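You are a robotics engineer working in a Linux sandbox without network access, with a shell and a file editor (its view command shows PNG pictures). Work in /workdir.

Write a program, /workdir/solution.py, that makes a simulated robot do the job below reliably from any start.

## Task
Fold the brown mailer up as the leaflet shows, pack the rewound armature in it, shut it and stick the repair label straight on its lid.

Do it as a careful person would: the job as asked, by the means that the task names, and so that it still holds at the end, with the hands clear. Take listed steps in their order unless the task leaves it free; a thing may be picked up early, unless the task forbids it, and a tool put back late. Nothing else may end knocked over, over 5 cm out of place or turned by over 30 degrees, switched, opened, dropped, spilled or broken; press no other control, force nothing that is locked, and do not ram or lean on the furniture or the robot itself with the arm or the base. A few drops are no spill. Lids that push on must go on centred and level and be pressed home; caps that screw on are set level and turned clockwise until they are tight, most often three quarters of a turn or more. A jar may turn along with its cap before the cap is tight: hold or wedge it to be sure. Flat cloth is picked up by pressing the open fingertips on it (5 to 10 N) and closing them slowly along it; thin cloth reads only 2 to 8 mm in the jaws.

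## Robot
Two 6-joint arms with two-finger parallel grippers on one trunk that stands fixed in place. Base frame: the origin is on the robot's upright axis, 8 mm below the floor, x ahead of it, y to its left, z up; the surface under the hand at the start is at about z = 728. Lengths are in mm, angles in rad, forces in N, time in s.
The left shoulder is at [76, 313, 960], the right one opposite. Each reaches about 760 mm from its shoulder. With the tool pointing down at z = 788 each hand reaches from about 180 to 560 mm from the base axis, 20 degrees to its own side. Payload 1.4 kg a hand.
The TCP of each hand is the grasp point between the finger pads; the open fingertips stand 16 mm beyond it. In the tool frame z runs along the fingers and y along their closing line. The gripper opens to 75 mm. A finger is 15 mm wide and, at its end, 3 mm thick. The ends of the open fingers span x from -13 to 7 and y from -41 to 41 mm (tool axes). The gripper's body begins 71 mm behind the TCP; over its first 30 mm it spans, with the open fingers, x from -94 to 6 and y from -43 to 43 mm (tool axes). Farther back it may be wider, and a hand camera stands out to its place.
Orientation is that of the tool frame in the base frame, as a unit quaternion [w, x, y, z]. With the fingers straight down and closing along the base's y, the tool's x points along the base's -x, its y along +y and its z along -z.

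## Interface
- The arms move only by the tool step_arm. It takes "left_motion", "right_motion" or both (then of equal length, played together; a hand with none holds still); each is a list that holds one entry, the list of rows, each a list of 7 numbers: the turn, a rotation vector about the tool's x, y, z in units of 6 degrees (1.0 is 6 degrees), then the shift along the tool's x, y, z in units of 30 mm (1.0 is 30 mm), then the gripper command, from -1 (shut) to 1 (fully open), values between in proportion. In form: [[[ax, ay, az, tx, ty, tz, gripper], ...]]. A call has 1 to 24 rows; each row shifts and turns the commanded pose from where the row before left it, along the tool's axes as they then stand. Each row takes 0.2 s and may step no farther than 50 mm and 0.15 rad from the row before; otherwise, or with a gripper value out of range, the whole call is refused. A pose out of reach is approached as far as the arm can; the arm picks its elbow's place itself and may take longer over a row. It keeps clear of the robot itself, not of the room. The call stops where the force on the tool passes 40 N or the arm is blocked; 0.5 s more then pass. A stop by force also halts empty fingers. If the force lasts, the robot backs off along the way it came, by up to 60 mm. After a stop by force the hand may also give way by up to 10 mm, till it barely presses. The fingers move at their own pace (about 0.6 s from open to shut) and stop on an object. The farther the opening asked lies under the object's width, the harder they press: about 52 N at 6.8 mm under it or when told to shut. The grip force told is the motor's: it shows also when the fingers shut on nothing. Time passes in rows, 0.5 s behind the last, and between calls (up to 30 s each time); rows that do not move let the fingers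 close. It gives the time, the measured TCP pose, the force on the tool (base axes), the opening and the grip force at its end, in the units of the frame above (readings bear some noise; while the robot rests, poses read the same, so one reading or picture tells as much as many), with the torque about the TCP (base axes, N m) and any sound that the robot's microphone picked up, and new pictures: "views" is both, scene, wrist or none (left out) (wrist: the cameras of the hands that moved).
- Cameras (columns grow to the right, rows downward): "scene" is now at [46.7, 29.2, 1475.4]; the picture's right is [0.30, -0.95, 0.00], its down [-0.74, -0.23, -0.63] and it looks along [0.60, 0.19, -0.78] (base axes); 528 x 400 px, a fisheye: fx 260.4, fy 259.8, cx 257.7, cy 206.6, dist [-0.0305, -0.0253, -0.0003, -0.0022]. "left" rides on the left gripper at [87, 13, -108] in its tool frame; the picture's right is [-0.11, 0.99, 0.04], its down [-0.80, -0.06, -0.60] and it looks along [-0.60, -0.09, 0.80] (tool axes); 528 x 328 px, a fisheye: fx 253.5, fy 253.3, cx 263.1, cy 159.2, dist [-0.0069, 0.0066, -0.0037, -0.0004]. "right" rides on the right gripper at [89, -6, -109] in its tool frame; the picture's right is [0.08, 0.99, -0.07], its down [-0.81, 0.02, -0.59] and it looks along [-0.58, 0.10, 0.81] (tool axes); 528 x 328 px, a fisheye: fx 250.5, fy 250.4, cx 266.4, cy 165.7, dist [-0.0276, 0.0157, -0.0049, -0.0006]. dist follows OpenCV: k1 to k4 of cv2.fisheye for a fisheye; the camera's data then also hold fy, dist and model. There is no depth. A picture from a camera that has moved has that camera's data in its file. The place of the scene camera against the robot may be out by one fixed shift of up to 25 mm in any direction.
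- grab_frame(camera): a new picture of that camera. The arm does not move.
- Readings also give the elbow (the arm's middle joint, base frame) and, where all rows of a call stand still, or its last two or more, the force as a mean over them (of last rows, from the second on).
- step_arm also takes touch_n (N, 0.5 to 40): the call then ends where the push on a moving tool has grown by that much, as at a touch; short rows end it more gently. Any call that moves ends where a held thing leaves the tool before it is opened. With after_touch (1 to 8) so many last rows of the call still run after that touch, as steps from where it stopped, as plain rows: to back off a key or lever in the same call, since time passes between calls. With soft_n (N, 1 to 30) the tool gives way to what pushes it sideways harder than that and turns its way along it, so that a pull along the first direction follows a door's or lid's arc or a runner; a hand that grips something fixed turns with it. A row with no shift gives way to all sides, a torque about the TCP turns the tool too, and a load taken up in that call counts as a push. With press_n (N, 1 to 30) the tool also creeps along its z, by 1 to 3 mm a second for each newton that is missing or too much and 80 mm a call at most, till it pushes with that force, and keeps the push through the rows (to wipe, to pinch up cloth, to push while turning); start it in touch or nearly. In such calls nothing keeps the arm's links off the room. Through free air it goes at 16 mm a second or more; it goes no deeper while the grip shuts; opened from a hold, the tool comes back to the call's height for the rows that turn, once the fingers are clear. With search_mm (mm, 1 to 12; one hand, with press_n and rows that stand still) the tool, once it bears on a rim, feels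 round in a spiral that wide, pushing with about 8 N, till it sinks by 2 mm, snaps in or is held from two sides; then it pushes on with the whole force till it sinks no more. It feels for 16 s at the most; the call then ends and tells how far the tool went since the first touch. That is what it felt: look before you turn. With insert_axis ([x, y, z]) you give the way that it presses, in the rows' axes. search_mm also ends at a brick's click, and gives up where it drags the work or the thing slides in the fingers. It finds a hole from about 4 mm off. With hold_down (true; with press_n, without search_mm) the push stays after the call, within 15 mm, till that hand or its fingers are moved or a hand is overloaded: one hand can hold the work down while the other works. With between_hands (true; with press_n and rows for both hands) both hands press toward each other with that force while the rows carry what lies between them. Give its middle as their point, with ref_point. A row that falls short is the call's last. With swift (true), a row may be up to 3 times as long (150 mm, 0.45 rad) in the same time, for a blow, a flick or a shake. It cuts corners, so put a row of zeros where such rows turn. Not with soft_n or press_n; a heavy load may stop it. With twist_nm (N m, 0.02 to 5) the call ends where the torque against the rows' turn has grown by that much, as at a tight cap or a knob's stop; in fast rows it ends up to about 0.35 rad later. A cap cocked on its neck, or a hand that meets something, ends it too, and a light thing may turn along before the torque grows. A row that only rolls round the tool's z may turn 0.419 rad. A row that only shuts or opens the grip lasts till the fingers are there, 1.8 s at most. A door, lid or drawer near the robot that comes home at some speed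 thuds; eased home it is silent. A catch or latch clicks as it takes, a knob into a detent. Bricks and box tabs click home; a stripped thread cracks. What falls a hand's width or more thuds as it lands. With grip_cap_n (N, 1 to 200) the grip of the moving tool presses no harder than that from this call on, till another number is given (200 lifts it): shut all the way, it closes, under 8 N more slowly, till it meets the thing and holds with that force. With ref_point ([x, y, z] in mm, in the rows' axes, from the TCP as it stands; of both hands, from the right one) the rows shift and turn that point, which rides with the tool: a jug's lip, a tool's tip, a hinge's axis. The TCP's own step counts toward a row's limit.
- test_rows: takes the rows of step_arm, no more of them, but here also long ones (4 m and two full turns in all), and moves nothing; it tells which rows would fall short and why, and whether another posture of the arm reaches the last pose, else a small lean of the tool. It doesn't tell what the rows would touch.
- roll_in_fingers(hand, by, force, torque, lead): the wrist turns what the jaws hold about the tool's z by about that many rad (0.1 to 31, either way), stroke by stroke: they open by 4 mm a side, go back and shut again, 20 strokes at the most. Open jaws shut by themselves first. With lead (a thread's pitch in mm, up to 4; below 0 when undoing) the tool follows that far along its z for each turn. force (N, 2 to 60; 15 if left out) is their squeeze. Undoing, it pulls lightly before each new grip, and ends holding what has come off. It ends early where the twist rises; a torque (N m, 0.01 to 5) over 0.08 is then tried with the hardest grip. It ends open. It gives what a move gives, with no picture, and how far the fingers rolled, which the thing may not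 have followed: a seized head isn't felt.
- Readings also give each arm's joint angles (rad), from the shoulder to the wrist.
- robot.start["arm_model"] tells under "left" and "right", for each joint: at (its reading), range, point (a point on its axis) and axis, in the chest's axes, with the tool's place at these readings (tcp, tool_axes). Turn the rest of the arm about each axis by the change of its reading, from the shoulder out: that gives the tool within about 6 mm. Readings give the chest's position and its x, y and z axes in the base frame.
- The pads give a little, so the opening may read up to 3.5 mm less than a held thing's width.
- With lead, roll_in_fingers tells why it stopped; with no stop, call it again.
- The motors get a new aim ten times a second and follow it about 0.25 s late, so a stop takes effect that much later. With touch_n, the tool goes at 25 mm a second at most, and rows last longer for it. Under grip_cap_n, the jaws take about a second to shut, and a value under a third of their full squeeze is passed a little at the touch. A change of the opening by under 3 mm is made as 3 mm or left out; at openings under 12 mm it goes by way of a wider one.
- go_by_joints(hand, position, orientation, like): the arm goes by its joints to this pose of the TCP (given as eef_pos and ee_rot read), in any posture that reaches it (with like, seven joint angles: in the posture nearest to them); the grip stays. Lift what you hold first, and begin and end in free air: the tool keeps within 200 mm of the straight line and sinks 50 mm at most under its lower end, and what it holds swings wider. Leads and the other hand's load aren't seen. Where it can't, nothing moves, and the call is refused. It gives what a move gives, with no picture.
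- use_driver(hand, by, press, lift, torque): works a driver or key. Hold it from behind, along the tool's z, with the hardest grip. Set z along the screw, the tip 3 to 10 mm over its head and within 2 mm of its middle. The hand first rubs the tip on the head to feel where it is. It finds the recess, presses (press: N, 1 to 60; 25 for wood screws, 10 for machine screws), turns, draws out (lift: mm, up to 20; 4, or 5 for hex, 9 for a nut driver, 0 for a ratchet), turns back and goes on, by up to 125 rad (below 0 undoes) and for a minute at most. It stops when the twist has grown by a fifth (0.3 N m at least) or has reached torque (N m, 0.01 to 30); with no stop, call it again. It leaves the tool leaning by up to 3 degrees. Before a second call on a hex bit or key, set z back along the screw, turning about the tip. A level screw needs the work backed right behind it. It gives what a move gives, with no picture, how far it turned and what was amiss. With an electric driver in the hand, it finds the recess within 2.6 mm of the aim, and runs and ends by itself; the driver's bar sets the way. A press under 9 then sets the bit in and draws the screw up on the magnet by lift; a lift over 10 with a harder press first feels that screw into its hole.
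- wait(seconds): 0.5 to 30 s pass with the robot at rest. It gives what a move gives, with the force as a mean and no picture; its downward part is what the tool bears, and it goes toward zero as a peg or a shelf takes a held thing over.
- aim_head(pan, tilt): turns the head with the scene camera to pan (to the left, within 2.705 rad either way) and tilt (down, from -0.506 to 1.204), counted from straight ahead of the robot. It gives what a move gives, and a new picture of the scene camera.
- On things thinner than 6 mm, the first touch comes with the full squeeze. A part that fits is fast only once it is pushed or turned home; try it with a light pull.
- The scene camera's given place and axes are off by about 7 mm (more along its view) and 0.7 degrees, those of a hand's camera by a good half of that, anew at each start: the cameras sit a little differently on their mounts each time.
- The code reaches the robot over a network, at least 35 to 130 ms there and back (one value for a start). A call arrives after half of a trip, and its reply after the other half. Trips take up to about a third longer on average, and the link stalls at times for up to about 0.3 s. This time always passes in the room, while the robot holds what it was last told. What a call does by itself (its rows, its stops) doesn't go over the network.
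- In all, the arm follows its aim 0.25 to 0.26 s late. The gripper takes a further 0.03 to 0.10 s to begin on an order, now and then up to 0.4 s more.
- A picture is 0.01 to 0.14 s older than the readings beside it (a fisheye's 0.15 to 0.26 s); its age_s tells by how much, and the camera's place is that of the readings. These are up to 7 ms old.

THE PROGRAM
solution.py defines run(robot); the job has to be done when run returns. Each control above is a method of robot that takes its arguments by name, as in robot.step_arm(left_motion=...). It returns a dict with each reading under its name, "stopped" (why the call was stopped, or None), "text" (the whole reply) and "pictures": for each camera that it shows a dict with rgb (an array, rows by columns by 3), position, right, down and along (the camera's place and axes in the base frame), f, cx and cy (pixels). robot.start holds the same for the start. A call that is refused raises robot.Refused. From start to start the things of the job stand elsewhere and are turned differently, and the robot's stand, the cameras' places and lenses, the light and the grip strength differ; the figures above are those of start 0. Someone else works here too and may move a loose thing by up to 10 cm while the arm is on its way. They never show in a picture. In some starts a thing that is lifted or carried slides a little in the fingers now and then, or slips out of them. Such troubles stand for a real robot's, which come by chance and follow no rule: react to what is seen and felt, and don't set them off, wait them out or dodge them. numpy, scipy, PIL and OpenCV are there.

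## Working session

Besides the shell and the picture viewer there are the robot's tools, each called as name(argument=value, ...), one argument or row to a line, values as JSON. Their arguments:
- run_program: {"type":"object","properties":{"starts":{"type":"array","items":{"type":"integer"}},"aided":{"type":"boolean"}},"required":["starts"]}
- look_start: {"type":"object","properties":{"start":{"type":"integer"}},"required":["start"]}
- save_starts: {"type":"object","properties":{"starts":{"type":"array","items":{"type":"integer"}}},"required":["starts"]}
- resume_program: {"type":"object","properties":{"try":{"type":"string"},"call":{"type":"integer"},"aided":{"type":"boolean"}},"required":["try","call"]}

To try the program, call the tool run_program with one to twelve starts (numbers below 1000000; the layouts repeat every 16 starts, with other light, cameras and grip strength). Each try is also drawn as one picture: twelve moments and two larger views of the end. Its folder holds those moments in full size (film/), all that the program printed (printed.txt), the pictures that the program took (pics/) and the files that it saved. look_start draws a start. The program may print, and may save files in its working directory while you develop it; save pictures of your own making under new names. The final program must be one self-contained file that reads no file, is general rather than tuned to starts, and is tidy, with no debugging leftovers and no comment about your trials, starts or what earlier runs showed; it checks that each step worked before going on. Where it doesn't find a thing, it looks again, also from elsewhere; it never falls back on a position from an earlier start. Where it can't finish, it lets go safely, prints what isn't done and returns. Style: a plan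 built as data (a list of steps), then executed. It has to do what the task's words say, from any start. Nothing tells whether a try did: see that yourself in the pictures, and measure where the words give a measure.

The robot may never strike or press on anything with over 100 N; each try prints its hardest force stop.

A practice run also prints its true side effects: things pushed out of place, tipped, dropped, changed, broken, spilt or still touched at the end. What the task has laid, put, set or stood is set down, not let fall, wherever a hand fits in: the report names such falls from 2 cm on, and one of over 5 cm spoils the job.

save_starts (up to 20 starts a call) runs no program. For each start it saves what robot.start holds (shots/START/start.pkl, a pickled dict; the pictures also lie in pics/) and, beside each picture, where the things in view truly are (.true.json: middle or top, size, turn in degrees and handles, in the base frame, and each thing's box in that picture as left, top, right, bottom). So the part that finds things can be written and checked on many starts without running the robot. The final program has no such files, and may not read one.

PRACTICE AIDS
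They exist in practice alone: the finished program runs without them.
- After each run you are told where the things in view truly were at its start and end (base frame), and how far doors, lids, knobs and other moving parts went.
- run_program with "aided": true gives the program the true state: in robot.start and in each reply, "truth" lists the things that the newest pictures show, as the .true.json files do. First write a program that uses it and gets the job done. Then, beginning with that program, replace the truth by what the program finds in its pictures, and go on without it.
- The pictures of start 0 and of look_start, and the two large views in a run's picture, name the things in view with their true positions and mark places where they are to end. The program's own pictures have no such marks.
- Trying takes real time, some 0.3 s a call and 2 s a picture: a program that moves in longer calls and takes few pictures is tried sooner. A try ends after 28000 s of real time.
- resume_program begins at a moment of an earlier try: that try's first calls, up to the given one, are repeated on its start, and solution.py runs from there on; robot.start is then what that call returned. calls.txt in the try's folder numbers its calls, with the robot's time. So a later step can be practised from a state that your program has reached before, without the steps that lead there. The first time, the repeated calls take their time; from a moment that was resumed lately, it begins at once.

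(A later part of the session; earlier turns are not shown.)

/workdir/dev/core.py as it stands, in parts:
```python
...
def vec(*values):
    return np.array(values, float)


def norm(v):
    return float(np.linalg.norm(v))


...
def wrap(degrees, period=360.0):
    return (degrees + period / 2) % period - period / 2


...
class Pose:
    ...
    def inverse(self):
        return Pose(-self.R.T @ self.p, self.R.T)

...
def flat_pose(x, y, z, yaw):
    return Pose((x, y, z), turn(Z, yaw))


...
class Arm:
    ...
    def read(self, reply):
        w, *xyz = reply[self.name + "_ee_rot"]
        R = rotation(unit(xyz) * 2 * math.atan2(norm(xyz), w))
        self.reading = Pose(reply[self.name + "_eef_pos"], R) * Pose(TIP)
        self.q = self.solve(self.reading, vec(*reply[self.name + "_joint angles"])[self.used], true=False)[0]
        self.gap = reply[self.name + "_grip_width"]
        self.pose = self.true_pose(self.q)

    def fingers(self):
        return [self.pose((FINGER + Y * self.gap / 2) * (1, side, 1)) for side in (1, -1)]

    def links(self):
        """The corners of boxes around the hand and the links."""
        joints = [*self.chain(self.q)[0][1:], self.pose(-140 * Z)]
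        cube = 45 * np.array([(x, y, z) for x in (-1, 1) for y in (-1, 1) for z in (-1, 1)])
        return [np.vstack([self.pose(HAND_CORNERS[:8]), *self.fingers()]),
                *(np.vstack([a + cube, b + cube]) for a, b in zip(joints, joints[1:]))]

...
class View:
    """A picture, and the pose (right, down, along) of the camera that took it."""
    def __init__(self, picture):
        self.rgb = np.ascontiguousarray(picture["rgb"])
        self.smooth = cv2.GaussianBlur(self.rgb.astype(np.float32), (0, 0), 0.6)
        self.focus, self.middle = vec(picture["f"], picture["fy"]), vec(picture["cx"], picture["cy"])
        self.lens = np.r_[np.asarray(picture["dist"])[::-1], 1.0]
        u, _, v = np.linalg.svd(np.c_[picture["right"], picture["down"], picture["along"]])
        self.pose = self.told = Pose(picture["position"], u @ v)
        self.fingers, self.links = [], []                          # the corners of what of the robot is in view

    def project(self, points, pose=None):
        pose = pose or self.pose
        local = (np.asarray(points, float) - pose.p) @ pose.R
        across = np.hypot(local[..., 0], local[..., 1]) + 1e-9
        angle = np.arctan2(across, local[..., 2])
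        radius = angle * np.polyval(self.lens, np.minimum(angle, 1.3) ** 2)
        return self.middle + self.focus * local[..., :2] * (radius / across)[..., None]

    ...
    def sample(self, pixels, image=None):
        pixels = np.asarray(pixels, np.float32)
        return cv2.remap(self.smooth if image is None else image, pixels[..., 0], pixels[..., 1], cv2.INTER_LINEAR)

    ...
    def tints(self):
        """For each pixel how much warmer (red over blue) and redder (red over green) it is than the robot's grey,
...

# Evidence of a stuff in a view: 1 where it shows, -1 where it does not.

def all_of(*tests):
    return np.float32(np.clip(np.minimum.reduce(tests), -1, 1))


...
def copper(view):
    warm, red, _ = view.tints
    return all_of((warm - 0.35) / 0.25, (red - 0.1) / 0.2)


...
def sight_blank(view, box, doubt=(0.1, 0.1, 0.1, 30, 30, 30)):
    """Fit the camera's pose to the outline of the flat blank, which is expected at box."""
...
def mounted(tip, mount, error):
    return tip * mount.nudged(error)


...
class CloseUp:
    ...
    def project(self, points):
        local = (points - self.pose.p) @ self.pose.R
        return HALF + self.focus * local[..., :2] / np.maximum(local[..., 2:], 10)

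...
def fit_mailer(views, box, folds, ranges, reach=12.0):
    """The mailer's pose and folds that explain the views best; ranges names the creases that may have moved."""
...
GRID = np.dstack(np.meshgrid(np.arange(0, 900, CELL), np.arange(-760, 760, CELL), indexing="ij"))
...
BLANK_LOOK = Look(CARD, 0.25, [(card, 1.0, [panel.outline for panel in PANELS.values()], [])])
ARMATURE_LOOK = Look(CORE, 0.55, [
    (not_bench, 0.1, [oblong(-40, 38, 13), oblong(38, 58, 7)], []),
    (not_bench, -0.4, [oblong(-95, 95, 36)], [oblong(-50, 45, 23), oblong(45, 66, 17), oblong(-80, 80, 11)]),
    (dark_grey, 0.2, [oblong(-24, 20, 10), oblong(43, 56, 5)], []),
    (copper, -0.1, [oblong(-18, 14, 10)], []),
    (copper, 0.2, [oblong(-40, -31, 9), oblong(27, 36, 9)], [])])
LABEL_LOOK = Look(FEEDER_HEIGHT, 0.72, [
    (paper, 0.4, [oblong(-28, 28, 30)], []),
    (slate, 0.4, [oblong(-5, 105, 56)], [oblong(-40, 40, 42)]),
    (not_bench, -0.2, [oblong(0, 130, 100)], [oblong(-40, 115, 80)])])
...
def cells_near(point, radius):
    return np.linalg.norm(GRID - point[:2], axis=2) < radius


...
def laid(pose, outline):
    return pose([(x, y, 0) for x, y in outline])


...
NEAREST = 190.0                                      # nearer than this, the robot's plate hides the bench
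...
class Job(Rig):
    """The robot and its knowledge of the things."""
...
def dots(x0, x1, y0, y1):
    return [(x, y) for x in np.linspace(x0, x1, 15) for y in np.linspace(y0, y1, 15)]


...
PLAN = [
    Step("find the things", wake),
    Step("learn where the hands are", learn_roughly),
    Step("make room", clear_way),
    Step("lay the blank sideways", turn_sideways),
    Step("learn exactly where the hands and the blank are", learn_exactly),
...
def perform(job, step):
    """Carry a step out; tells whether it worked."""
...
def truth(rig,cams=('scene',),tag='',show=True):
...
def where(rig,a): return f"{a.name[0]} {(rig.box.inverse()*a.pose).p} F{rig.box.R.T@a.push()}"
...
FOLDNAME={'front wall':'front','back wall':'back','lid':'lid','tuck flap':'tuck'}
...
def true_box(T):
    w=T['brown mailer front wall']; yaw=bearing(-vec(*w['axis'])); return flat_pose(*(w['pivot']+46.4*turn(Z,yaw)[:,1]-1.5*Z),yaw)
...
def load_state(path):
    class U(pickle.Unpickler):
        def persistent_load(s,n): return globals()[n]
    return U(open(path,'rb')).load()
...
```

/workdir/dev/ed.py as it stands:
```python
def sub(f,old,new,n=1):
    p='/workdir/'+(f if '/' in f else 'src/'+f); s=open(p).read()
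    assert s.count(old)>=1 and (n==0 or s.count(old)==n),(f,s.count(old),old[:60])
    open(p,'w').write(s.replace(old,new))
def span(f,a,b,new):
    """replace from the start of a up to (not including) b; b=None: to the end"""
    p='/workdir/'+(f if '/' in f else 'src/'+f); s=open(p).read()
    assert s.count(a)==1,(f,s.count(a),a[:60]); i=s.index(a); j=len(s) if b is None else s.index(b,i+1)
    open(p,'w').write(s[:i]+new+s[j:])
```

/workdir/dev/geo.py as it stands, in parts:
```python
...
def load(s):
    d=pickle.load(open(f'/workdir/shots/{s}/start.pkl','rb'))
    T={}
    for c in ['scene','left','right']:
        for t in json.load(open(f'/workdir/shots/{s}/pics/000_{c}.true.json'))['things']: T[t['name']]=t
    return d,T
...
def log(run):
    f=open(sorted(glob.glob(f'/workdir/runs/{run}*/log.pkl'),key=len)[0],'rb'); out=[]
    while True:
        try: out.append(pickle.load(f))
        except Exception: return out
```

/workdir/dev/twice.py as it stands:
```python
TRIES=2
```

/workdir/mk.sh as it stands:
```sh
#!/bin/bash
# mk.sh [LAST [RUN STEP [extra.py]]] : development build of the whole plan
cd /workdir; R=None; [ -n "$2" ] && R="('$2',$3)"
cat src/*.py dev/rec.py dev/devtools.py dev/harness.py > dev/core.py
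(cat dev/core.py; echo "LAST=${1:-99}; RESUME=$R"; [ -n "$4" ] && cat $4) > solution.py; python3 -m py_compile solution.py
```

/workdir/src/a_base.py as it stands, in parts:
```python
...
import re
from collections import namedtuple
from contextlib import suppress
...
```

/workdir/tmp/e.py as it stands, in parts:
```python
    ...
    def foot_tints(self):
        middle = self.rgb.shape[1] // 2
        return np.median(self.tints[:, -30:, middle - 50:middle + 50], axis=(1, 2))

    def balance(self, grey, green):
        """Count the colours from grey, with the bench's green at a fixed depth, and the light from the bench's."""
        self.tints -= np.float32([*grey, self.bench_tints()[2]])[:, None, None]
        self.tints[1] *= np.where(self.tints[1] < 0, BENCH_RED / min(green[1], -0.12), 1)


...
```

```bash
cd /workdir && sed -i "s|else 'src/'+f)|else 'src/'+f.removesuffix('.py')+'.py')|" dev/ed.py && python3 tmp/e.py && sed -i 's/from collections import namedtuple/from collections import defaultdict, namedtuple/; /from functools import cached_property/d' src/a_base.py && ./mk.sh 99 "" "" dev/twice.py && cat dev/rec.py dev/devtools.py
```

```text
import pickle as _pk
class Rec:
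    """development wrapper: logs every call and reply"""
    def __init__(s,r):
        s._r=r; s.start=r.start; s.Refused=r.Refused; s.n=0; s.tag=''; s.truth={}
        s.f=open('log.pkl','wb'); _pk.dump(('start',{},r.start,''),s.f); s.f.flush()
    def __getattr__(s,name):
        f=getattr(s._r,name)
        def g(**kw):
            s.n+=1
            o=f(**kw); s.truth.update({t['name']:t for t in o.get('truth') or []}); _pk.dump((name,kw,o,s.tag),s.f); s.f.flush(); return o
        return g
import sys, pickle, re, traceback
np.set_printoptions(precision=1, suppress=True, linewidth=200)
def note(*a):
    print(re.sub(r' +',' ',' '.join(f'{x:.1f}' if isinstance(x,float) else str(x) for x in a)).replace('[ ','['),flush=True,end=' | ')
def dev_start(robot):
    sys.stdout=open('out.txt','w',buffering=1)
    return Rec(robot)
SHORT={'front wall':'F','back wall':'B','lid':'lid','tuck flap':'tuck'}
for s_ in ('left','right'):
    for a_,b_ in (('outer wall','o'),('wall top','t'),('inner wall','i'),('front ear','fe'),('back ear','be'),('lid wing','w')): SHORT[s_+' '+a_]=s_[0].upper()+b_
_SEEN={}; _ALL={}
def truth(rig,cams=('scene',),tag='',show=True):
    T={}; rig.robot.tag=tag
    for c in cams:
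        for t in rig.robot.grab_frame(camera=c).get('truth',[]): T[t['name']]=t
    rig.robot.tag=''
    m=T.get('brown mailer')
    for n,sg in (('front',-1),('back',1)):
        w=T.get(f'brown mailer {n} wall')
        if w and not m:
            yaw=bearing(sg*vec(*w['axis'])); m={'centre':w['pivot']-sg*46.4*turn(Z,yaw)[:,1],'yaw':yaw,'tilt':0}
    ang={SHORT[n[13:]]:int(t['now']) for n,t in T.items() if 'now' in t}
    box=flat_pose(m['centre'][0],m['centre'][1],m['centre'][2]-1.4,m['yaw']) if m else None
    snd=re.findall(r'^.*(?:sound|heard).*$',rig.heard,re.M); rig.heard=''
    if m: ang['box']=tuple(int(v) for v in (*m['centre'],m['yaw'],m['tilt']))
    if show:
        new={k:v for k,v in sorted(ang.items()) if np.abs(np.subtract(v,_SEEN.get(k,0))).max()>1}; _SEEN.update(new)
        note(f'#{rig.robot.n}',tag,' '.join(f'{k}={v}' for k,v in new.items()),*snd)
    _ALL.update(ang); ang=dict(_ALL)
    return box,ang,T
def dev_rig(robot,start):
    robot=dev_start(robot); rig=Rig(robot); errs,p,yaw=pickle.load(open(f'/workdir/cal/{start}.pkl','rb'))
    for a,e in zip(rig.arms,errs): a.errors=e; a.read(robot.start); rig.rebase(a)
    rig.box=flat_pose(*p,yaw); return rig
def AT(rig,p,R,F=ZERO,gap=None): return Aim(rig.box*Pose(p,R),rig.box.R@vec(*F),gap)
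def where(rig,a): return f"{a.name[0]} {(rig.box.inverse()*a.pose).p} F{rig.box.R.T@a.push()}"
import os
def mark(rig,name):
    st=[{k:v for k,v in a.__dict__.items()} for a in rig.arms]
    def enc(v):
        if isinstance(v,Pose): return ('P',v.p,v.R)
        if isinstance(v,Aim): return ('A',[enc(u) for u in v])
        return ('V',v)
    extra={k:enc(v) for k,v in rig.__dict__.items() if k not in('robot','left','right','arms')}
    pickle.dump(([{k:enc(v) for k,v in s.items()} for s in st],extra,rig.robot.n),open(f'/workdir/cal/{name}.pkl','wb'))
    note('MARK',name,rig.robot.n)
def resume(robot,name):
    robot=dev_start(robot); st,extra,n=pickle.load(open(f'/workdir/cal/{name}.pkl','rb'))
    def dec(v): return Pose(v[1],v[2]) if v[0]=='P' else Aim(*[dec(u) for u in v[1]]) if v[0]=='A' else v[1]
    rig=Rig.__new__(Rig); rig.robot=robot; robot.n=n; rig.arms=[]
    for s in st:
        a=Arm.__new__(Arm); a.__dict__.update({k:dec(v) for k,v in s.items()}); rig.arms.append(a)
    rig.left,rig.right=rig.arms; rig.__dict__.update({k:dec(v) for k,v in extra.items()}); return rig
def upd(rig,tag='',cams=('right','left','scene')):
    b,ang,_=truth(rig,cams,tag)
    if b: rig.box=flat_pose(*b.p[:2],rig.box.p[2],b.yaw)
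    return ang
_UN={}
def unreached(a,aim,q,lean):
    t=a.true_pose(q).twist_to(aim.pose)
    f=[f for f in traceback.extract_stack() if f.name not in('unreached','row_to','_watch','move','travel','park','<listcomp>','<dictcomp>','push_against','settle')][-1]
    if (norm(t[:3])>.17 or norm(t[3:])>2) and f.name!='calibrate':
        k=(f.name,f.lineno,a.name[0]); _UN[k]=max(_UN.get(k,(0,)),(int(np.degrees(norm(t[:3]))),int(norm(t[3:])),'plate' if lean else ''.join(str(j+1) for j in range(6) if q[j]<max(a.low[j]+.05,ELBOW_BENT[j]+.01) or q[j]>a.high[j]-.05)))
def stopped(r):
    note('STOPPED',(r['stopped'] or '')[11:85],*[l[:5]+l[60:] for l in r['text'].split('\n') if 'short by' in l],[f[1:3] for f in traceback.extract_stack()[-4:-2]])
```

```bash
cd /workdir && cat > dev/replay.py <<'E'
# replay.py RUN: replays a logged run with the code it ran with; compares that code's vision with the present one
import sys,glob,io,importlib.util,contextlib,collections,os
sys.path.insert(0,'/workdir/dev')
import core as N, numpy as np
from geo import log
spec=importlib.util.spec_from_file_location('old','/workdir/tmp/core_old.py'); O=importlib.util.module_from_spec(spec); spec.loader.exec_module(O)
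L=log(sys.argv[1]); R=collections.defaultdict(list)
class Robot:
    class Refused(Exception): pass
    start=L[0][2]; n=0; tag=''; truth={}
    def __getattr__(s,name):
        def g(**kw):
            s.n+=1; assert L[s.n][0]==name,(s.n,name); o=L[s.n][2]; s.truth.update({t['name']:t for t in o.get('truth') or []}); return o
        return g
robot=Robot(); job=O.Job(robot); seen=collections.defaultdict(list); green=[None]
_view=O.Job.view
def view(self,arm=None):
    v=_view(self,arm); name=arm.name if arm else 'scene'; t=N.View(L[robot.n][2]['pictures'][name]); t.pose,t.fingers,t.links=v.pose,v.fingers,v.links
    seen[name].append(t.bench_tints()[:2]); b=np.median(seen[name],axis=0)
    if not arm: green[0]=b-t.foot_tints()[:2]
    t.balance(b-green[0],green[0]); v.twin=t; v.name=name[0]; return v
O.Job.view=view
_spot=O.spot
def spot(v,look,*a):
    r=_spot(v,look,*a); n=[k for k in dir(O) if getattr(O,k) is look]
    if n: s=N.spot(v.twin,getattr(N,n[0]),*a); R[n[0][:3]+('s' if v.name=='s' else 'h')].append((r[1],s[1]))
    return r
O.spot=spot
_sb=O.sight_blank
def sb(v,*a):
    r=_sb(v,*a); s=N.sight_blank(v.twin,*a); R['found'].append((r.found,s.found)); return r
O.sight_blank=sb
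_fm=O.fit_mailer
def fm(vs,*a,**k):
    r=_fm(vs,*a,**k)
    if not k and hasattr(job,'dev') and job.folds:
        s=N.fit_mailer([v.twin for v in vs],*a,**k); T=robot.truth; m=T['brown mailer']; tb=job.dev*(O.true_box(T) if job.folds.get('lid',0)>60 else O.flat_pose(*m['centre'],m['yaw']))
        R['pose'].append([np.linalg.norm((x[0].p-tb.p)[:2])+2*abs(O.wrap(x[0].yaw-tb.yaw)) for x in(r,s)])
        F={O.FOLDNAME[n[13:]]:t['now'] for n,t in T.items() if 'now' in t}
        for f in a[2]: R['fold'].append([abs(x[1][f]-F[f]) for x in(r,s)])
    return r
O.fit_mailer=fm
with contextlib.redirect_stdout(io.StringIO()):
    k=0
    try:
        while k<20:
            if O.perform(job,O.PLAN[k]): k+=1
            else: k-=O.PLAN[k].back
    except (AssertionError,IndexError): pass
print(sys.argv[1],f'{robot.n}/{len(L)-1} B{green[0][1]:.2f}',*[f"{n} {np.mean(a,0)[0]:.2f}>{np.mean(a,0)[1]:.2f} ({w(a,0)[0]:.2f}>{w(a,0)[1]:.2f})" for n,a in R.items() for w in [np.max if n in('pose','fold','PACh','PACs') else np.min] if n not in('BLAs','LABs')])
E
export OMP_NUM_THREADS=1 OPENBLAS_NUM_THREADS=1; echo 107_start8 108_start35 108_start14 107_start9 108_start33 | tr ' ' '\n' | timeout 570 xargs -P2 -n1 python3 dev/replay.py
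```

```text
108_start35 107/106 B-0.37 ARMs 0.91>0.92 (0.91>0.91) BLAh 0.55>0.59 (0.10>0.49) found 0.47>0.54 (0.08>0.46) ARMh 0.12>0.79 (0.11>0.78)Traceback (most recent call last):
  File "/workdir/dev/replay.py", line 47, in <module>
    if O.perform(job,O.PLAN[k]): k+=1
       ~~~~~~~~~^^^^^^^^^^^^^^^
  File "/workdir/tmp/core_old.py", line 2110, in perform
    step.action(job, *step.arguments)
    ~~~~~~~~~~~^^^^^^^^^^^^^^^^^^^^^^
  File "/workdir/tmp/core_old.py", line 1968, in take_label
    find_label(job)
    ~~~~~~~~~~^^^^^
  File "/workdir/tmp/core_old.py", line 1955, in find_label
    note("label", pose.p, pose.yaw, f"{score:.2f} {found:.2f}"); label_report(job, pose)  # DEV
                                                                 ~~~~~~~~~~~~^^^^^^^^^^^
  File "/workdir/tmp/core_old.py", line 2236, in label_report
    if seen: e=seen.inverse()*job.dev*true; note('lab.err',e.p,wrap((job.dev*true).yaw-bearing(seen.R[:,1])+90),'tilt',t['tilt'])
                              ^^^^^^^
AttributeError: 'Job' object has no attribute 'dev'
Traceback (most recent call last):
  File "/workdir/dev/replay.py", line 47, in <module>
    if O.perform(job,O.PLAN[k]): k+=1
       ~~~~~~~~~^^^^^^^^^^^^^^^
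  File "/workdir/tmp/core_old.py", line 2110, in perform
    step.action(job, *step.arguments)
    ~~~~~~~~~~~^^^^^^^^^^^^^^^^^^^^^^
  File "/workdir/tmp/core_old.py", line 1968, in take_label
    find_label(job)
    ~~~~~~~~~~^^^^^
  File "/workdir/tmp/core_old.py", line 1955, in find_label
    note("label", pose.p, pose.yaw, f"{score:.2f} {found:.2f}"); label_report(job, pose)  # DEV
                                                                 ~~~~~~~~~~~~^^^^^^^^^^^
  File "/workdir/tmp/core_old.py", line 2236, in label_report
    if seen: e=seen.inverse()*job.dev*true; note('lab.err',e.p,wrap((job.dev*true).yaw-bearing(seen.R[:,1])+90),'tilt',t['tilt'])
                              ^^^^^^^
AttributeError: 'Job' object has no attribute 'dev'
Traceback (most recent call last):
  File "/workdir/dev/replay.py", line 47, in <module>
    if O.perform(job,O.PLAN[k]): k+=1
       ~~~~~~~~~^^^^^^^^^^^^^^^
  File "/workdir/tmp/core_old.py", line 2110, in perform
    step.action(job, *step.arguments)
    ~~~~~~~~~~~^^^^^^^^^^^^^^^^^^^^^^
  File "/workdir/tmp/core_old.py", line 1968, in take_label
    find_label(job)
    ~~~~~~~~~~^^^^^
  File "/workdir/tmp/core_old.py", line 1955, in find_label
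    note("label", pose.p, pose.yaw, f"{score:.2f} {found:.2f}"); label_report(job, pose)  # DEV
                                                                 ~~~~~~~~~~~~^^^^^^^^^^^
  File "/workdir/tmp/core_old.py", line 2236, in label_report
    if seen: e=seen.inverse()*job.dev*true; note('lab.err',e.p,wrap((job.dev*true).yaw-bearing(seen.R[:,1])+90),'tilt',t['tilt'])
                              ^^^^^^^
AttributeError: 'Job' object has no attribute 'dev'
Traceback (most recent call last):
  File "/workdir/dev/replay.py", line 47, in <module>
    if O.perform(job,O.PLAN[k]): k+=1
       ~~~~~~~~~^^^^^^^^^^^^^^^
  File "/workdir/tmp/core_old.py", line 2110, in perform
    step.action(job, *step.arguments)
    ~~~~~~~~~~~^^^^^^^^^^^^^^^^^^^^^^
  File "/workdir/tmp/core_old.py", line 1968, in take_label
    find_label(job)
    ~~~~~~~~~~^^^^^
  File "/workdir/tmp/core_old.py", line 1955, in find_label
    note("label", pose.p, pose.yaw, f"{score:.2f} {found:.2f}"); label_report(job, pose)  # DEV
                                                                 ~~~~~~~~~~~~^^^^^^^^^^^
  File "/workdir/tmp/core_old.py", line 2236, in label_report
    if seen: e=seen.inverse()*job.dev*true; note('lab.err',e.p,wrap((job.dev*true).yaw-bearing(seen.R[:,1])+90),'tilt',t['tilt'])
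                              ^^^^^^^
AttributeError: 'Job' object has no attribute 'dev'
```

```bash
cd /workdir && sed -i "s/if O.perform(job,O.PLAN\[k\]): k+=1/if O.perform(job,O.PLAN[k]): O.report(job,f'{k}:{O.PLAN[k].action.__name__}'); k+=1/" dev/replay.py && export OMP_NUM_THREADS=1 OPENBLAS_NUM_THREADS=1; echo 107_start8 108_start14 107_start9 108_start33 | tr ' ' '\n' | timeout 570 xargs -P2 -n1 python3 dev/replay.py 2>&1 | tail -8
```

```text
108_start14 605/605 B-0.40 ARMs 0.89>0.90 (0.89>0.90) BLAh 0.69>0.67 (0.56>0.53) found 0.52>0.51 (0.29>0.30) ARMh 0.91>0.94 (0.91>0.94) pose 1.73>1.53 (2.58>2.15) fold 2.81>2.60 (27.76>26.59) PACs -0.34>-0.34 (0.32>0.32) PACh -0.29>0.00 (0.77>1.00) LABh 0.59>0.59 (0.04>0.03)
107_start8 637/637 B-0.21 ARMs 0.90>0.92 (0.90>0.91) BLAh 0.70>0.69 (0.50>0.48) found 0.51>0.58 (0.04>0.45) ARMh 0.82>0.87 (0.77>0.85) pose 1.89>1.86 (3.62>3.17) fold 1.34>1.76 (8.35>8.40) PACs -0.35>-0.35 (0.29>0.29) PACh -0.42>-0.27 (0.29>0.56) LABh 0.55>0.42 (0.07>-0.06)
107_start9 620/620 B-0.29 ARMs 0.85>0.85 (0.85>0.85) BLAh 0.66>0.68 (0.50>0.50) found 0.53>0.54 (0.41>0.41) ARMh 0.85>0.84 (0.84>0.83) pose 2.68>2.85 (4.50>4.54) fold 2.34>2.41 (22.35>22.48) PACs -0.24>-0.24 (0.52>0.52) PACh -0.30>-0.37 (0.53>0.55) LABh 0.58>0.59 (0.00>0.00)
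108_start33 691/691 B-0.29 ARMs 0.89>0.89 (0.89>0.89) BLAh 0.70>0.70 (0.50>0.50) found 0.51>0.53 (0.08>0.29) pose 2.04>2.44 (5.38>5.06) fold 2.74>2.87 (21.68>22.25) PACs -0.18>-0.18 (0.65>0.65) PACh -0.38>-0.38 (0.62>0.82) ARMh 0.82>0.83 (0.82>0.83) LABh 0.55>0.55 (0.07>0.08)
```

```bash
cd /workdir && cat src/b_arm.py | sed -n '60,257p'
```

```text
    def __init__(self, name, start):
        model = start["arm_model"][name]
        used = [i for i, (low, high) in enumerate(model["range"]) if high > low]
        chest = vec(*start["chest position"])
        self.name, self.used = name, used
        self.side = 1 if name == "left" else -1
        self.rest = vec(*model["at"])[used]
        self.low, self.high = np.array(model["range"])[used].T
        self.points = np.array(model["point"])[used] + chest
        self.axes = np.array([unit(model["axis"][i]) for i in used])
        u, _, v = np.linalg.svd(np.array(model["tool_axes"]).T)
        self.tool = Pose(model["tcp"] + chest, u @ v) * Pose(TIP)
        self.errors = {key: 0 * spread for key, spread in ERROR_TERMS.items()}
        self.q = self.rest.copy()
        self.read(start)
        self.command = self.reading
        self.aim = Aim(self.pose, ZERO, 75.0)
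        self.aim_q = self.q.copy()
        self.lead = np.zeros(6)
        self.trim = np.zeros(6)

    def chain(self, q):
        """Joint points, joint axes and the fingertips' pose by the maker's model."""
        R, t, points, axes = np.eye(3), ZERO, [], []
        for point, axis, angle in zip(self.points, self.axes, q - self.rest):
            points.append(R @ point + t)
            axes.append(R @ axis)
            R = R @ rotation(axis * angle)
            t = points[-1] - R @ point
        return np.array(points), np.array(axes), Pose(t, R) * self.tool

    def jacobian(self, q):
        points, axes, tip = self.chain(q)
        return np.c_[axes, np.cross(axes, tip.p - points)].T

    def posture(self, q):
        """What the errors depend on: gravity's torque on each joint and the joints' rates per shift of the tool."""
        points, axes, tip = self.chain(q)
        middles = np.vstack([(points[1:4] + points[2:5]) / 2, points[5], tip((-40, 0, -96))])
        moments = np.array([LINK_MASSES[max(j - 1, 0):] @ (middles[max(j - 1, 0):] - points[j]) for j in range(6)])
        torque = 0.00981 * (axes[:, 1] * moments[:, 0] - axes[:, 0] * moments[:, 1])
        return torque, np.linalg.pinv(np.c_[axes, np.cross(axes, tip.p - points)].T)[:, 3:]

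    def true_pose(self, q, errors=None, posture=None):
        """Where the fingertips truly are at the joint readings q."""
        e = errors or self.errors
        torque, rates = posture or self.posture(q)
        tip = self.chain(q + e["zero"] + e["sag"] * torque + e["play"] * np.tanh(torque / 0.05))[2]
        # The shift fades where the arm is nearly stretched.
        shift = e["shift"] * min(1.0, 0.1 / (np.abs(rates @ e["shift"]).max() + 1e-9))
        lean = rotation(e["stand"][:3])
        return Pose(self.points[0] + lean @ (tip.p - self.points[0]) + e["stand"][3:] + shift, lean @ tip.R)

    def solve(self, pose, q, true=True):
        """Joint readings near q that give the pose, and whether they do. Out of reach, the tool leans."""
        weights = vec(40, 40, 40, 1, 1, 1)
        low, high = (np.maximum(self.low + 0.04, ELBOW_BENT), self.high - 0.04) if true else (-9.0, 9.0)
        for _ in range(40):
            twist = (self.true_pose(q) if true else self.chain(q)[2]).twist_to(pose)
            if norm(twist * weights) < 0.005:
                break
            J = self.jacobian(q) * weights[:, None]
            for _ in range(3):
                step = np.linalg.solve(J.T @ J + 4 * np.eye(6), J.T @ (twist * weights))
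                J[:, ((q <= low) & (step < 0)) | ((q >= high) & (step > 0))] = 0
            last, q = q, np.clip(q + step * min(1.0, 0.3 / np.abs(step).max()), low, high)
            if np.abs(q - last).max() < 1e-5:
                break
        return q, norm(twist[:3]) < 0.01 and norm(twist[3:]) < 1.0

    def solve_afresh(self, pose):
        """The same, with the hand turned either way."""
        return max((self.solve(pose, vec(0, 0.5, 1.5, 1, 1.57, spin)) for spin in (-1.5, 1.5)), key=lambda found: found[1])

    def read(self, reply):
        w, *xyz = reply[self.name + "_ee_rot"]
        R = rotation(unit(xyz) * 2 * math.atan2(norm(xyz), w))
        self.reading = Pose(reply[self.name + "_eef_pos"], R) * Pose(TIP)
        self.q = self.solve(self.reading, vec(*reply[self.name + "_joint angles"])[self.used], true=False)[0]
        self.gap = reply[self.name + "_grip_width"]
        self.pose = self.true_pose(self.q)

    def fingers(self):
        return [self.pose((FINGER + Y * self.gap / 2) * (1, side, 1)) for side in (1, -1)]

    def links(self):
        """The corners of boxes around the hand and the links."""
        joints = [*self.chain(self.q)[0][1:], self.pose(-140 * Z)]
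        cube = 45 * np.array([(x, y, z) for x in (-1, 1) for y in (-1, 1) for z in (-1, 1)])
        return [np.vstack([self.pose(HAND_CORNERS[:8]), *self.fingers()]),
                *(np.vstack([a + cube, b + cube]) for a, b in zip(joints, joints[1:]))]

    def set_errors(self, errors):
        self.errors = errors
        self.pose = self.true_pose(self.q)
        self.aim = self.aim._replace(pose=self.true_pose(self.aim_q))

    def push(self):
        """The force that the joints' springs put on the fingertips."""
        strain = self.solve(self.command, self.q, true=False)[0] - self.q
        levers = self.jacobian(self.q)[3:].T / SPRINGS[:, None]
        return np.linalg.lstsq(levers, strain, rcond=None)[0]

    def row_to(self, aim):
        """Make aim the arm's aim; gives the row that commands it."""
        for lean in range(0, 40, 2):
            q, reached = self.solve(Pose(aim.pose.p, turn(Y, lean) @ aim.pose.R), self.aim_q)
            strain = self.jacobian(q).T @ np.r_[aim.torque, aim.force] / SPRINGS
            if clear_of_plate(self.chain(q + strain)[2]):
                break
        if not reached or lean: unreached(self, aim, q, lean)  # DEV
        self.lead = np.clip(self.lead + 2 * (q - self.aim_q), -STICTION, STICTION)
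        self.trim = self.trim * math.exp(-norm(q - self.aim_q) / 0.15)
        self.aim, self.aim_q = aim, q
        strained = np.clip(q + self.lead + self.trim + strain, self.low + 0.01, self.high - 0.01)
        step = self.command.inverse() * self.chain(strained)[2]
        step = Pose(TIP) * step * Pose(-TIP)
        spin = rotvec(step.R)
        share = min(1.0, 0.149 / (norm(spin) + 1e-9), 49.5 / (norm(step.p) + 1e-9))
        self.command = self.command * Pose(-TIP) * Pose(share * step.p, rotation(share * spin)) * Pose(TIP)
        return [float(v) for v in (*(share * spin / math.radians(6)), *(share * step.p / 30), aim.gap / 37.5 - 1)]


class Rig:
    """Both arms, moved by aims."""

    def __init__(self, robot):
        self.robot = robot
        self.left, self.right = self.arms = [Arm(name, robot.start) for name in ("left", "right")]
        self.heard = ""

    def take(self, reply):
        for arm in self.arms:
            arm.read(reply)
        self.heard += reply["text"]
        return reply

    def move(self, aims, speed=150.0, pause=0, **options):
        """Take each arm through its list of aims; the lists are played together."""
        paths = {arm: [path] if isinstance(path, Aim) else list(path) for arm, path in aims.items()}
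        steps = subdivided([{arm: path[min(k, len(path) - 1)] for arm, path in paths.items()}
                            for k in range(max(map(len, paths.values())) + pause)], speed)
        stops = 0
        while steps:
            rows = {arm.name + "_motion": [[arm.row_to(step[arm]) for step in steps[:24]]] for arm in steps[0]}
            reply = self.take(self.robot.step_arm(**rows, **options))
            if not reply["stopped"] and "short by" not in reply["text"]:
                steps = steps[24:]
                continue
            stopped(reply)  # DEV
            stops += 1
            kept = {arm: arm.aim for arm in self.arms}
            for arm in self.arms:
                self.jump(arm, arm.pose)
            # A jolt passes, and a flap that springs from the closing jaws is reported like a lost load.
            passing = re.search(r"row (\d+).*(left the tool|passed its limit)", reply["stopped"] or "")
            if not passing or stops > 2:
                raise Trouble("an arm was stopped on its way")
            steps = subdivided([{**kept, **step} for step in steps[int(passing.group(1)):] or steps[-1:]], 0.7 * speed)

    def grip(self, arm, squeeze):
        """Shut the fingers with that force, and wait until they have come to rest."""
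        for _ in range(4):
            before = arm.gap
            self.move({arm: arm.aim._replace(gap=0)}, 400, grip_cap_n=squeeze)
            if arm.gap < CARD or before - arm.gap < 0.5:
                return

    def jump(self, arm, pose):
        """Go a short way by the joints; the command is then known exactly."""
        q, _ = arm.solve(pose, arm.q)
        command = arm.chain(q)[2]
        spin = rotvec(command.R)
        quaternion = [math.cos(norm(spin) / 2), *(unit(spin) * math.sin(norm(spin) / 2))]
        like = np.zeros(7)
        like[arm.used] = q
        self.take(self.robot.go_by_joints(hand=arm.name, position=command(-TIP).tolist(),
                                          orientation=[float(v) for v in quaternion], like=like.tolist()))
        arm.command, arm.aim_q, arm.aim = command, q, Aim(pose, ZERO, arm.aim.gap)
        arm.lead, arm.trim = np.zeros(6), np.zeros(6)

    def settle(self, *arms, within=0.8, tries=4):
        """In free air, trim the commands until the fingertips are at their aims."""
        for _ in range(tries):
            off = [arm for arm in arms if norm(arm.pose.p - arm.aim.pose.p) > within]
            if not off:
                return
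            for arm in off:
                arm.trim = np.clip(arm.trim + 0.7 * (arm.aim_q - arm.q), -0.03, 0.03)
            self.move({arm: arm.aim for arm in off})


def hand(heading, pitch=0.0, roll=0.0):
    """Axes of a hand that points down. Its camera looks toward heading; pitch swings the fingertips
    forward, roll swings them to the left."""
    return turn(Z, heading) @ turn(X, roll) @ turn(Y, -pitch) @ np.diag([-1.0, 1.0, -1.0])
```

```bash
cd /workdir && cat src/m_label.py
```

```text
# ---------------------------------------------------------------- the label

LABEL_PLACE = flat_pose(20, 1.5, RIM + 0.5, 90)      # on the shut mailer
LIP = vec(-11, 0, 0)                                 # the label overhangs its feeder from here
OVERHANG = 22.0
LAYING = 35.0                                        # the hand's slope when it lays the label


def fit_label(views, guess, doubt):
    """The label's pose, within doubt of a guess, and the share of its outline that was found there."""
    points, normals = outline_marks(LABEL, 3)
    pose = guess
    for reach in (16, 9, 5, 3):
        steps, edges = np.arange(-reach - 1, reach + 1.01, 0.5), []
        for view in views:
            pixels, across = across_edges(view, pose.inverse() * view.pose, points, normals, np.cross(normals, Z))
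            blue = view.sample(pixels[:, None] + steps[None, :, None] * across[:, None])[..., 2]
            beyond = np.maximum.accumulate(blue[:, ::-1], axis=1)[:, ::-1]       # so that the print does not count
            scores = (beyond[:, :-4] - beyond[:, 4:]) / np.percentile(blue, 95)
            place, good = peak_of(scores)
            good &= (scores.max(axis=1) > 0.15) & (beyond[:, 0] > 0.6 * np.percentile(blue, 95))
            edges.append((view, points[good], (pixels + (steps[2] + 0.5 * place)[:, None] * across)[good], across[good]))

        def misses(twist):
            moved = pose.nudged(twist)
            return np.concatenate([*(((view.project(moved(marks)) - seen) * across).sum(axis=1)
                                     for view, marks, seen, across in edges), guess.twist_to(moved) / doubt])

        fit = least_squares(misses, np.zeros(6), loss="soft_l1", f_scale=reach / 5, x_scale=(0.02, 0.02, 0.02, 1, 1, 1))
        pose = pose.nudged(fit.x)
    return pose, np.sum(abs(fit.fun[:-6]) < 1.5) / len(points) / len(views)


LYING = (0.002, 0.002, 0.1, 10, 10, 0.3)             # the doubt about a label that lies at a known height
HANGING = (0.3, 0.3, 0.2, 10, 10, 10)


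def pinching(corner, skew, spin):
    """The hand's pose in the frame of the flat label, which it holds by a corner of its foot."""
    axes = turn(Z, -skew) @ hand(-90, 0, 90) @ turn(Z, spin)
    return Pose(LIP + (-8 - abs(skew) / 8, 25 * corner, 0), axes) * Pose(3 * X)


def sloped(slope):
    return hinge(LIP, Y, slope)


def leeway(job, pose):
    """How far the right arm keeps from its limits and from the robot's own body, in mm or half degrees."""
    arm, margins = job.right, []
    for raised in (pose, Pose(70 * Z) * pose):
        q, reached = arm.solve_afresh(raised)
        corners = raised(HAND_CORNERS)
        x, _, z = np.vstack([corners, arm.chain(q)[0][3:]]).T
        off_plate = np.hypot(np.maximum(x - 160, 0), np.maximum(z - 893, 0))
        margins += [99 if reached else -99, *(off_plate[:-3] - 10), *(off_plate[-3:] - 45),
                    *(np.linalg.norm((corners - arm.points[0])[:, :2], axis=1) - 60),
                    *(2 * np.degrees(np.minimum(q - np.maximum(arm.low, ELBOW_BENT), arm.high - q)))]
    return min(margins)


def ease_of_laying(job, place, held):
    """With the mailer at that place, the left arm has to reach the lid past the right wrist."""
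    pose, shoulder = place * LABEL_PLACE * sloped(LAYING) * held, job.left.points[0]
    reach = (place.p - shoulder) * (1, 1, 0)
    aside = np.cross(unit(reach), Z) @ (pose(WRIST) - shoulder)
    return min(14, leeway(job, pose)) + min(0, aside - 140) / 3 + min(0, 420 - norm(reach)) / 8 \
        - moved_by(place, job.box) ** 0.4


def choose_pinch(job):
    """A way to hold the label, the slope at which to take it, and a pose of the mailer at which it can be laid."""
    places = [flat_pose(FACING.x, y, job.level, yaw) for y in (-10, 50, 110, 170) for yaw in (-84, -72, -60)]
    places = [job.box, *(place for place in places
                         if job.bench.least(job.bench.clearance, laid(place, dots(-185, 185, -55, 75))) > 15)]
    choices = []
    for spin in (0, 180):
        for skew in (-25, -12, 0, 12, 25):
            held = pinching(1 if skew > 0 else -1, skew, spin)
            taking, slope = max((min(20, leeway(job, job.label * sloped(slope) * held)) - abs(slope - 50) / 4, slope)
                                for slope in (40, 50, 60, 68))
            ease, k = max((ease_of_laying(job, place, held), k) for k, place in enumerate(places))
            choices.append((taking + ease - abs(skew) / 5, held, slope, places[k]))
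    note("pinch", [int(c[0]) for c in choices])  # DEV
    return max(choices, key=lambda choice: choice[0])[1:]


def carry_mailer(job, goal):
    """Slide the folded mailer to goal between the fingertips of both hands."""
    start, both, axes = job.box, ends(job, RIGHT), hand(90, 15, 25)

    def clamping(end, share, onward):
        first, last, now = (pose * start.inverse() * end.at((103, 0, 30), axes).pose
                            for pose in (start, goal, start.toward(goal, share)))
        inward = -end.side * start.toward(goal, share).R[:, 0]
        return Aim(now, 6 * inward + onward * (last.p - first.p) / (norm(last.p - first.p) + 3))

    job.move({end.arm: [end.at((x, 0, z), axes, gap=0) for x, z in ((150, 100), (120, 30))] for end in both})
    job.move({end.arm: [clamping(end, 0, 0), *(clamping(end, share, 1.3) for share in np.linspace(0, 1, 5))]
              for end in both}, 60)
    job.box = goal
    job.move({end.arm: [end.at((x, 0, z), axes) for x, z in ((105, 30), (120, 30), (150, 100))] for end in both}, 80)
    inspect(job, LID_AJAR)


def find_label(job):
    """Find the label on its feeder from close by."""
    arm, top = job.right, job.level + FEEDER_HEIGHT + 0.6
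    job.park(*job.arms)
    for _ in range(3):
        point = vec(*job.label.p[:2], top)
        job.travel({arm: Aim(Pose(point, reaching(arm, point, hand(bearing(point - arm.points[0]))))
                             * Pose((-15, 0, -85)), gap=75)})
        view = job.view(arm)
        pose, score = spot(view, LABEL_LOOK, job.level, cells_near(point, 140))
        pose, found = fit_label([view], flat_pose(*pose.p[:2], top, pose.yaw), LYING)
        note("label", pose.p, pose.yaw, f"{score:.2f} {found:.2f}"); label_report(job, pose)  # DEV
        if score > 0.45 and found > 0.6:
            job.label = pose
            return
        job.label = job.search(LABEL_LOOK)[1]
    raise Trouble("the label was not found")


def take_label(job):
    """Curl a corner of the label's overhang up between the jaws, and peel the label off its feeder from there."""
    if job.label_held or job.label_laid:
        return
    arm = job.right
    find_label(job)
    held, slope, place = choose_pinch(job)
    note(slope, place.p, place.yaw)  # DEV
    if place is not job.box:
        carry_mailer(job, place)
        find_label(job)

    def curling(share, gap, below=0.0, off=ZERO):
        edge = sloped(share * slope)(LIP - OVERHANG * X) - sloped(slope)(LIP - OVERHANG * X)
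        return Aim(job.label * Pose(edge + off) * sloped(slope) * Pose((gap / 2 - below) * Z) * held, gap=gap)

    def peeling(rise, twist, pull):
        twisted = hinge(held.p, X, math.copysign(twist, held.p[1]))
        return Aim(job.label * Pose((min(0.4 * rise, 25), 0, rise)) * sloped(slope) * twisted * held, pull * Z, 0)

    job.swing(arm, curling(0, 70, 5, vec(0, 0, 90)))
    for off, speed in ((vec(-12, 0, 35), 150), (vec(-12, 0, 0), 60), (ZERO, 40)):
        job.move({arm: curling(0, 70, 5, off)}, speed)
        job.settle(arm)
    job.move({arm: [curling(0, 65), curling(0.3, 48), curling(0.6, 30), curling(1, 0)]}, 40, pause=2, grip_cap_n=200)
    for twist in (8, 14, 20):
        job.move({arm: [peeling(0, 0, 5), peeling(3, twist, 5), peeling(30, twist, 1)]}, 30)
        note("peel", job.label.inverse()(arm.pose.p), arm.gap)  # DEV
        if arm.pose.p[2] > arm.aim.pose.p[2] - 6:
            break
    else:
        job.move({arm: peeling(0, 0, 0)}, 60)
        raise Trouble("the label did not come off")
    job.move({arm: [peeling(60, twist, 0), peeling(90, 0, 0)]}, 50)
    left_behind = spot(job.view(arm), LABEL_LOOK, job.level, cells_near(job.label.p, 12), [job.label.yaw])[1]
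    note("behind", float(left_behind)); feeder(job)  # DEV
    require(left_behind < 0.6, "the label was missed")
    job.label_held = sloped(15) * held


def over_label(job, x, y, z, force=0.0, gap=0.0):
    """The left hand's aim above the label's place."""
    return Aim(job.box * LABEL_PLACE * Pose((x, y, z), hand(-90, 18, -20)), -force * Z, gap)


def watch_lid(job):
    """Two views of the label's place by the left hand."""
    views = []
    for x, y, heading in ((70, 70, -65), (55, 40, -105)):
        job.move({job.left: Aim(job.box * LABEL_PLACE * Pose((x, y, 100), hand(heading, 5, -12)), gap=75)}, pause=1)
        views.append(job.view(job.left))
    return views


def laying(job, above=0.0, share=0.0, back=0.0, gap=0.0):
    """The right hand's aim with the label's head at a height above its place, and a share of the way down behind it."""
    slope = max(3.0, LAYING + math.degrees(math.asin(job.label_held.R[2, 2])))
    angle, reach = (1 - share) * slope, 33 - LIP[0]
    swing = Pose((reach * (1 - cos(angle)), 0, reach * sin(angle) + above))
    side = math.copysign(1, job.label_held.p[1])                 # as it bends, it swerves to the side that is held
    place = job.box * LABEL_PLACE * flat_pose(0, -2 * side, 0, -1.8 * side)
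    return Aim(place * swing * sloped(slope) * job.label_held * Pose(-back * Z), gap=gap)


def align_label(job):
    """See how the label sits in the jaws, where its corner is bent, and hold it just over its place."""
    right = job.right
    job.move({right: [laying(job, 85), laying(job, 55)]})
    for kinks in (range(-34, 58, 13), (0,), (0,), (0,)):
        job.settle(right)
        views, expected = watch_lid(job), right.pose * job.label_held.inverse()
        seen, found = max((fit_label(views, expected * sloped(-kink), HANGING) for kink in kinks), key=lambda fit: fit[1])
        off = expected.inverse() * seen; note("in hand", off.p, np.degrees(rotvec(off.R)), float(found)); label_report(job, seen)  # DEV
        job.label_held = seen.inverse() * right.pose if found > 0.4 else None
        require(job.label_held, "the label is not in the hand")
        job.move({right: laying(job, 14)}, 60)
        if moved_by(seen, expected) < 3:
            break
    job.settle(right)


def lay_label(job):
    """Lay the label on the lid, and tack it down before letting go."""
    if job.label_laid:
        return
    left, right = job.arms
    job.travel({left: over_label(job, 50, 120, 110)})
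    job.fit([job.view(), *watch_lid(job)], {})
    align_label(job)
    job.move({right: [laying(job, 1, share) for share in np.linspace(0, 1, 5)]}, 40)
    label_report(job)  # DEV
    job.move({left: [over_label(job, 20, 20, 70), over_label(job, 8, 0, 20)]})
    job.move({left: [over_label(job, 8, 0, 0), over_label(job, 8, 0, 0, 6)]}, 40, pause=2)
    label_report(job)  # DEV
    away, job.label_held = [laying(job, 1, 1, back, 12) for back in (0, 32)], None
    job.label_laid = True
    job.move({right: away}, 40)
    job.move({left: over_label(job, 8, 0, 15)})


def press_label(job):
    """Press the label on all over, and see that it sits straight."""
    job.park(job.left)
    job.swing(job.right, job.parked(job.right))
    job.travel({job.left: over_label(job, 0, 0, 12)})
    for x, y in ((0, 0), (0, -23), (-22, -23), (-22, 0), (-22, 23), (0, 23), (22, 23), (22, 0), (22, -23)):
        job.move({job.left: [over_label(job, x, y, z, force) for z, force in ((12, 0), (0, 0), *3 * [(0, 6)], (12, 0))]}, 70)
    seen, found = fit_label(watch_lid(job), job.box * LABEL_PLACE, HANGING)
    off = (job.box * LABEL_PLACE).inverse() * seen
    note("stuck", off.p, off.yaw, float(found)); label_report(job)  # DEV
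    job.park(job.left)
    require(found > 0.6 and abs(off.yaw) < 5 and norm(off.p) < 10, "the label is not straight in its place")
```

```bash
cd /workdir && cat > tmp/v.py <<'E'
import sys,glob,collections; sys.path.insert(0,'/workdir/dev')
from core import *
from geo import log
np.set_printoptions(precision=2,suppress=True,linewidth=200)
for r in sorted(glob.glob('runs/10[6-8]*')):
    if not glob.glob(r+'/state18.pkl'): continue
    L=log(r[5:]); job,n18=load_state(r+'/state18.pkl'); n17=load_state(r+'/state17.pkl')[1]; seen=collections.defaultdict(list)
    for i,(nm,kw,o,tag) in enumerate(L):
        if nm=='step_arm' and i>n17-5:
            for a in job.arms: a.read(o)
        if nm!='grab_frame' or tag: continue
        c=kw['camera']; v=View(o['pictures'][c]); seen[c].append(v.bench_tints()[:2]); b=np.median(seen[c],axis=0)
        if c=='scene': green=b-v.foot_tints()[:2]
        if i>n17 and c=='right':
            a=job.right; v.balance(b-green,green); v.pose=mounted(a.pose,a.reading.inverse()*v.told,a.errors['camera']); v.fingers=a.fingers()
            f=lambda *d:np.median(v.sample(v.project(laid(job.label,dots(*d)))[None],np.ascontiguousarray(np.moveaxis(v.tints,0,2)))[0],axis=0)
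            print(r[5:],green,'label',f(-28,28,-28,28),'feeder',f(45,100,-50,50),'score %.2f'%spot(v,LABEL_LOOK,job.level,cells_near(job.label.p,40))[1]); break
E
python3 tmp/v.py
```

```text
106_start10 [-0.11 -0.28] label [-0.02 -0.03  0.34] feeder [-0.15 -0.1  -0.6 ] score 0.81
106_start2 [-0.01 -0.2 ] label [-0.04  0.01  0.51] feeder [-0.14 -0.08 -0.6 ] score 0.74
106_start8 [ 0.02 -0.21] label [-0.05 -0.07  0.65] feeder [-0.16 -0.13 -0.65] score 0.68
107_start11 [-0.17 -0.37] label [ 0.   -0.02  0.28] feeder [-0.14 -0.07 -0.71] score 0.84
107_start15 [-0.06 -0.26] label [0.04 0.   0.74] feeder [-0.11 -0.07 -0.48] score 0.88
107_start8 [ 0.02 -0.21] label [-0.03 -0.08  0.63] feeder [-0.15 -0.13 -0.66] score 0.68
107_start9 [-0.12 -0.29] label [0.06 0.02 0.37] feeder [-0.11 -0.04 -0.67] score 0.87
108_start12 [-0.19 -0.3 ] label [-0.08 -0.01  0.41] feeder [-0.14 -0.06 -0.81] score 0.79
108_start14 [-0.16 -0.4 ] label [-0.14 -0.05  0.41] feeder [-0.2  -0.07 -0.71] score 0.86
108_start32 [-0.15 -0.27] label [-0.08  0.02  0.51] feeder [-0.13 -0.05 -0.62] score 0.88
108_start33 [ 0.04 -0.29] label [-0.    0.05  0.24] feeder [-0.11 -0.05 -0.88] score 0.77
```

```bash
cd /workdir && cat > tmp/e.py <<'E'
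import sys; sys.path.insert(0,'dev'); from ed import *
span('d_vision','    def balance(self','# Evidence of a stuff','''    def balance(self, grey, bench):
        """Count the colours from the tints of grey and in measure of the bench's, and the light from the bench's."""
        self.tints -= np.float32([*grey, self.bench_tints()[2]])[:, None, None]
        warm, red, _ = self.tints
        self.green = (warm / 2 - red) / max(bench[0] / 2 - bench[1], 0.1)
        red *= np.where(red < 0, -0.3 / min(bench[1], -0.12), 1)


''')
sub('d_vision','BENCH_RED = -0.3\n\n\n','')
sub('d_vision','''    warm, red, _ = view.tints
    return all_of((0.55 - red / BENCH_RED) / 0.25, (0.27 - warm) / 0.08)''','''    return all_of((0.52 - view.green) / 0.25, (0.27 - view.tints[0]) / 0.08)''')
sub('d_vision','''        self.fingers, self.links''','''        self.green = None                                          # 1 on the bench, 0 on what is grey
        self.fingers, self.links''')
sub('g_job','self.green = vec(-0.1, BENCH_RED)                          #','self.bench_tints = None                                    #')
sub('g_job','self.green = bench - view.foot_tints()[:2]             #','self.bench_tints = bench - view.foot_tints()[:2]       #')
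sub('g_job','view.balance(bench - self.green, self.green)','view.balance(bench - self.bench_tints, self.bench_tints)')
E
python3 tmp/e.py && ./mk.sh 99 "" "" dev/twice.py && python3 tmp/v.py | sed 's/label.*score//' | tr '\n' ' '; cat > tmp/v2.py <<'E'
import sys,glob,collections; sys.path.insert(0,'/workdir/dev')
from core import *
from geo import log
np.set_printoptions(precision=2,suppress=True,linewidth=200)
done=set()
for r in sorted(glob.glob('runs/1*')+glob.glob('runs/099*'))[::-1]:
    s=r.split('start')[1]
    if s in done or not glob.glob(r+'/state1.pkl'): continue
    done.add(s); f=open(r+'/log.pkl','rb'); L=[pickle.load(f) for _ in range(6)]; job,_=load_state(r+'/state1.pkl')
    v=View([o for nm,kw,o,t in L if nm=='grab_frame'][0]['pictures']['scene']); v.links=job.left.links()+job.right.links(); g=v.foot_tints()[:2]; b=v.bench_tints()[:2]-g; v.balance(g,b); out=[]
    for look in (BLANK_LOOK,ARMATURE_LOOK,LABEL_LOOK):
        p,sc=spot(v,look,job.level,job.within_reach); out+=[sc]
        if look is not BLANK_LOOK: out+=[spot(v,look,job.level,(GRID[...,0]>NEAREST)&~cells_near(p.p,130))[1]]
    print(s,b,np.array(out))
E
echo; python3 tmp/v2.py
```

```text
106_start10 [-0.11 -0.28]  0.87 106_start2 [-0.01 -0.2 ]  0.77 106_start8 [ 0.02 -0.21]  0.86 107_start11 [-0.17 -0.37]  0.86 107_start15 [-0.06 -0.26]  0.88 107_start8 [ 0.02 -0.21]  0.84 107_start9 [-0.12 -0.29]  0.87 108_start12 [-0.19 -0.3 ]  0.79 108_start14 [-0.16 -0.4 ]  0.87 108_start32 [-0.15 -0.27]  0.89 108_start33 [ 0.04 -0.29]  0.79 
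35 [-0.16 -0.37] [0.79 0.91 0.53 0.99 0.45]
33 [ 0.04 -0.29] [0.93 0.89 0.48 0.95 0.43]
32 [-0.16 -0.28] [0.69 0.78 0.52 0.97 0.42]
14 [-0.16 -0.4 ] [0.9  0.9  0.42 0.98 0.49]
13 [-0.16 -0.3 ] [0.84 0.92 0.49 0.97 0.37]
12 [-0.2  -0.31] [0.82 0.85 0.51 0.95 0.51]
9 [-0.13 -0.3 ] [0.93 0.86 0.58 0.96 0.49]
8 [ 0.01 -0.22] [0.96 0.93 0.51 0.98 0.45]
15 [-0.07 -0.27] [0.9  0.88 0.4  0.96 0.56]
11 [-0.17 -0.36] [0.84 0.86 0.51 0.96 0.38]
2 [-0.01 -0.2 ] [0.94 0.92 0.48 0.86 0.71]
10 [-0.12 -0.29] [0.95 0.91 0.58 0.99 0.43]
6 [-0.14 -0.31] [0.82 0.87 0.4  0.85 0.58]
3 [-0.06 -0.26] [0.81 0.89 0.58 0.96 0.42]
7 [-0.12 -0.33] [0.93 0.7  0.48 0.94 0.41]
0 [ 0.02 -0.2 ] [0.8  0.73 0.53 0.98 0.37]
5 [-0.23 -0.42] [0.51 0.91 0.5  0.88 0.43]
4 [ 0.   -0.23] [0.89 0.93 0.57 0.94 0.5 ]
1 [-0.06 -0.29] [0.94 0.87 0.45 0.97 0.43]
```

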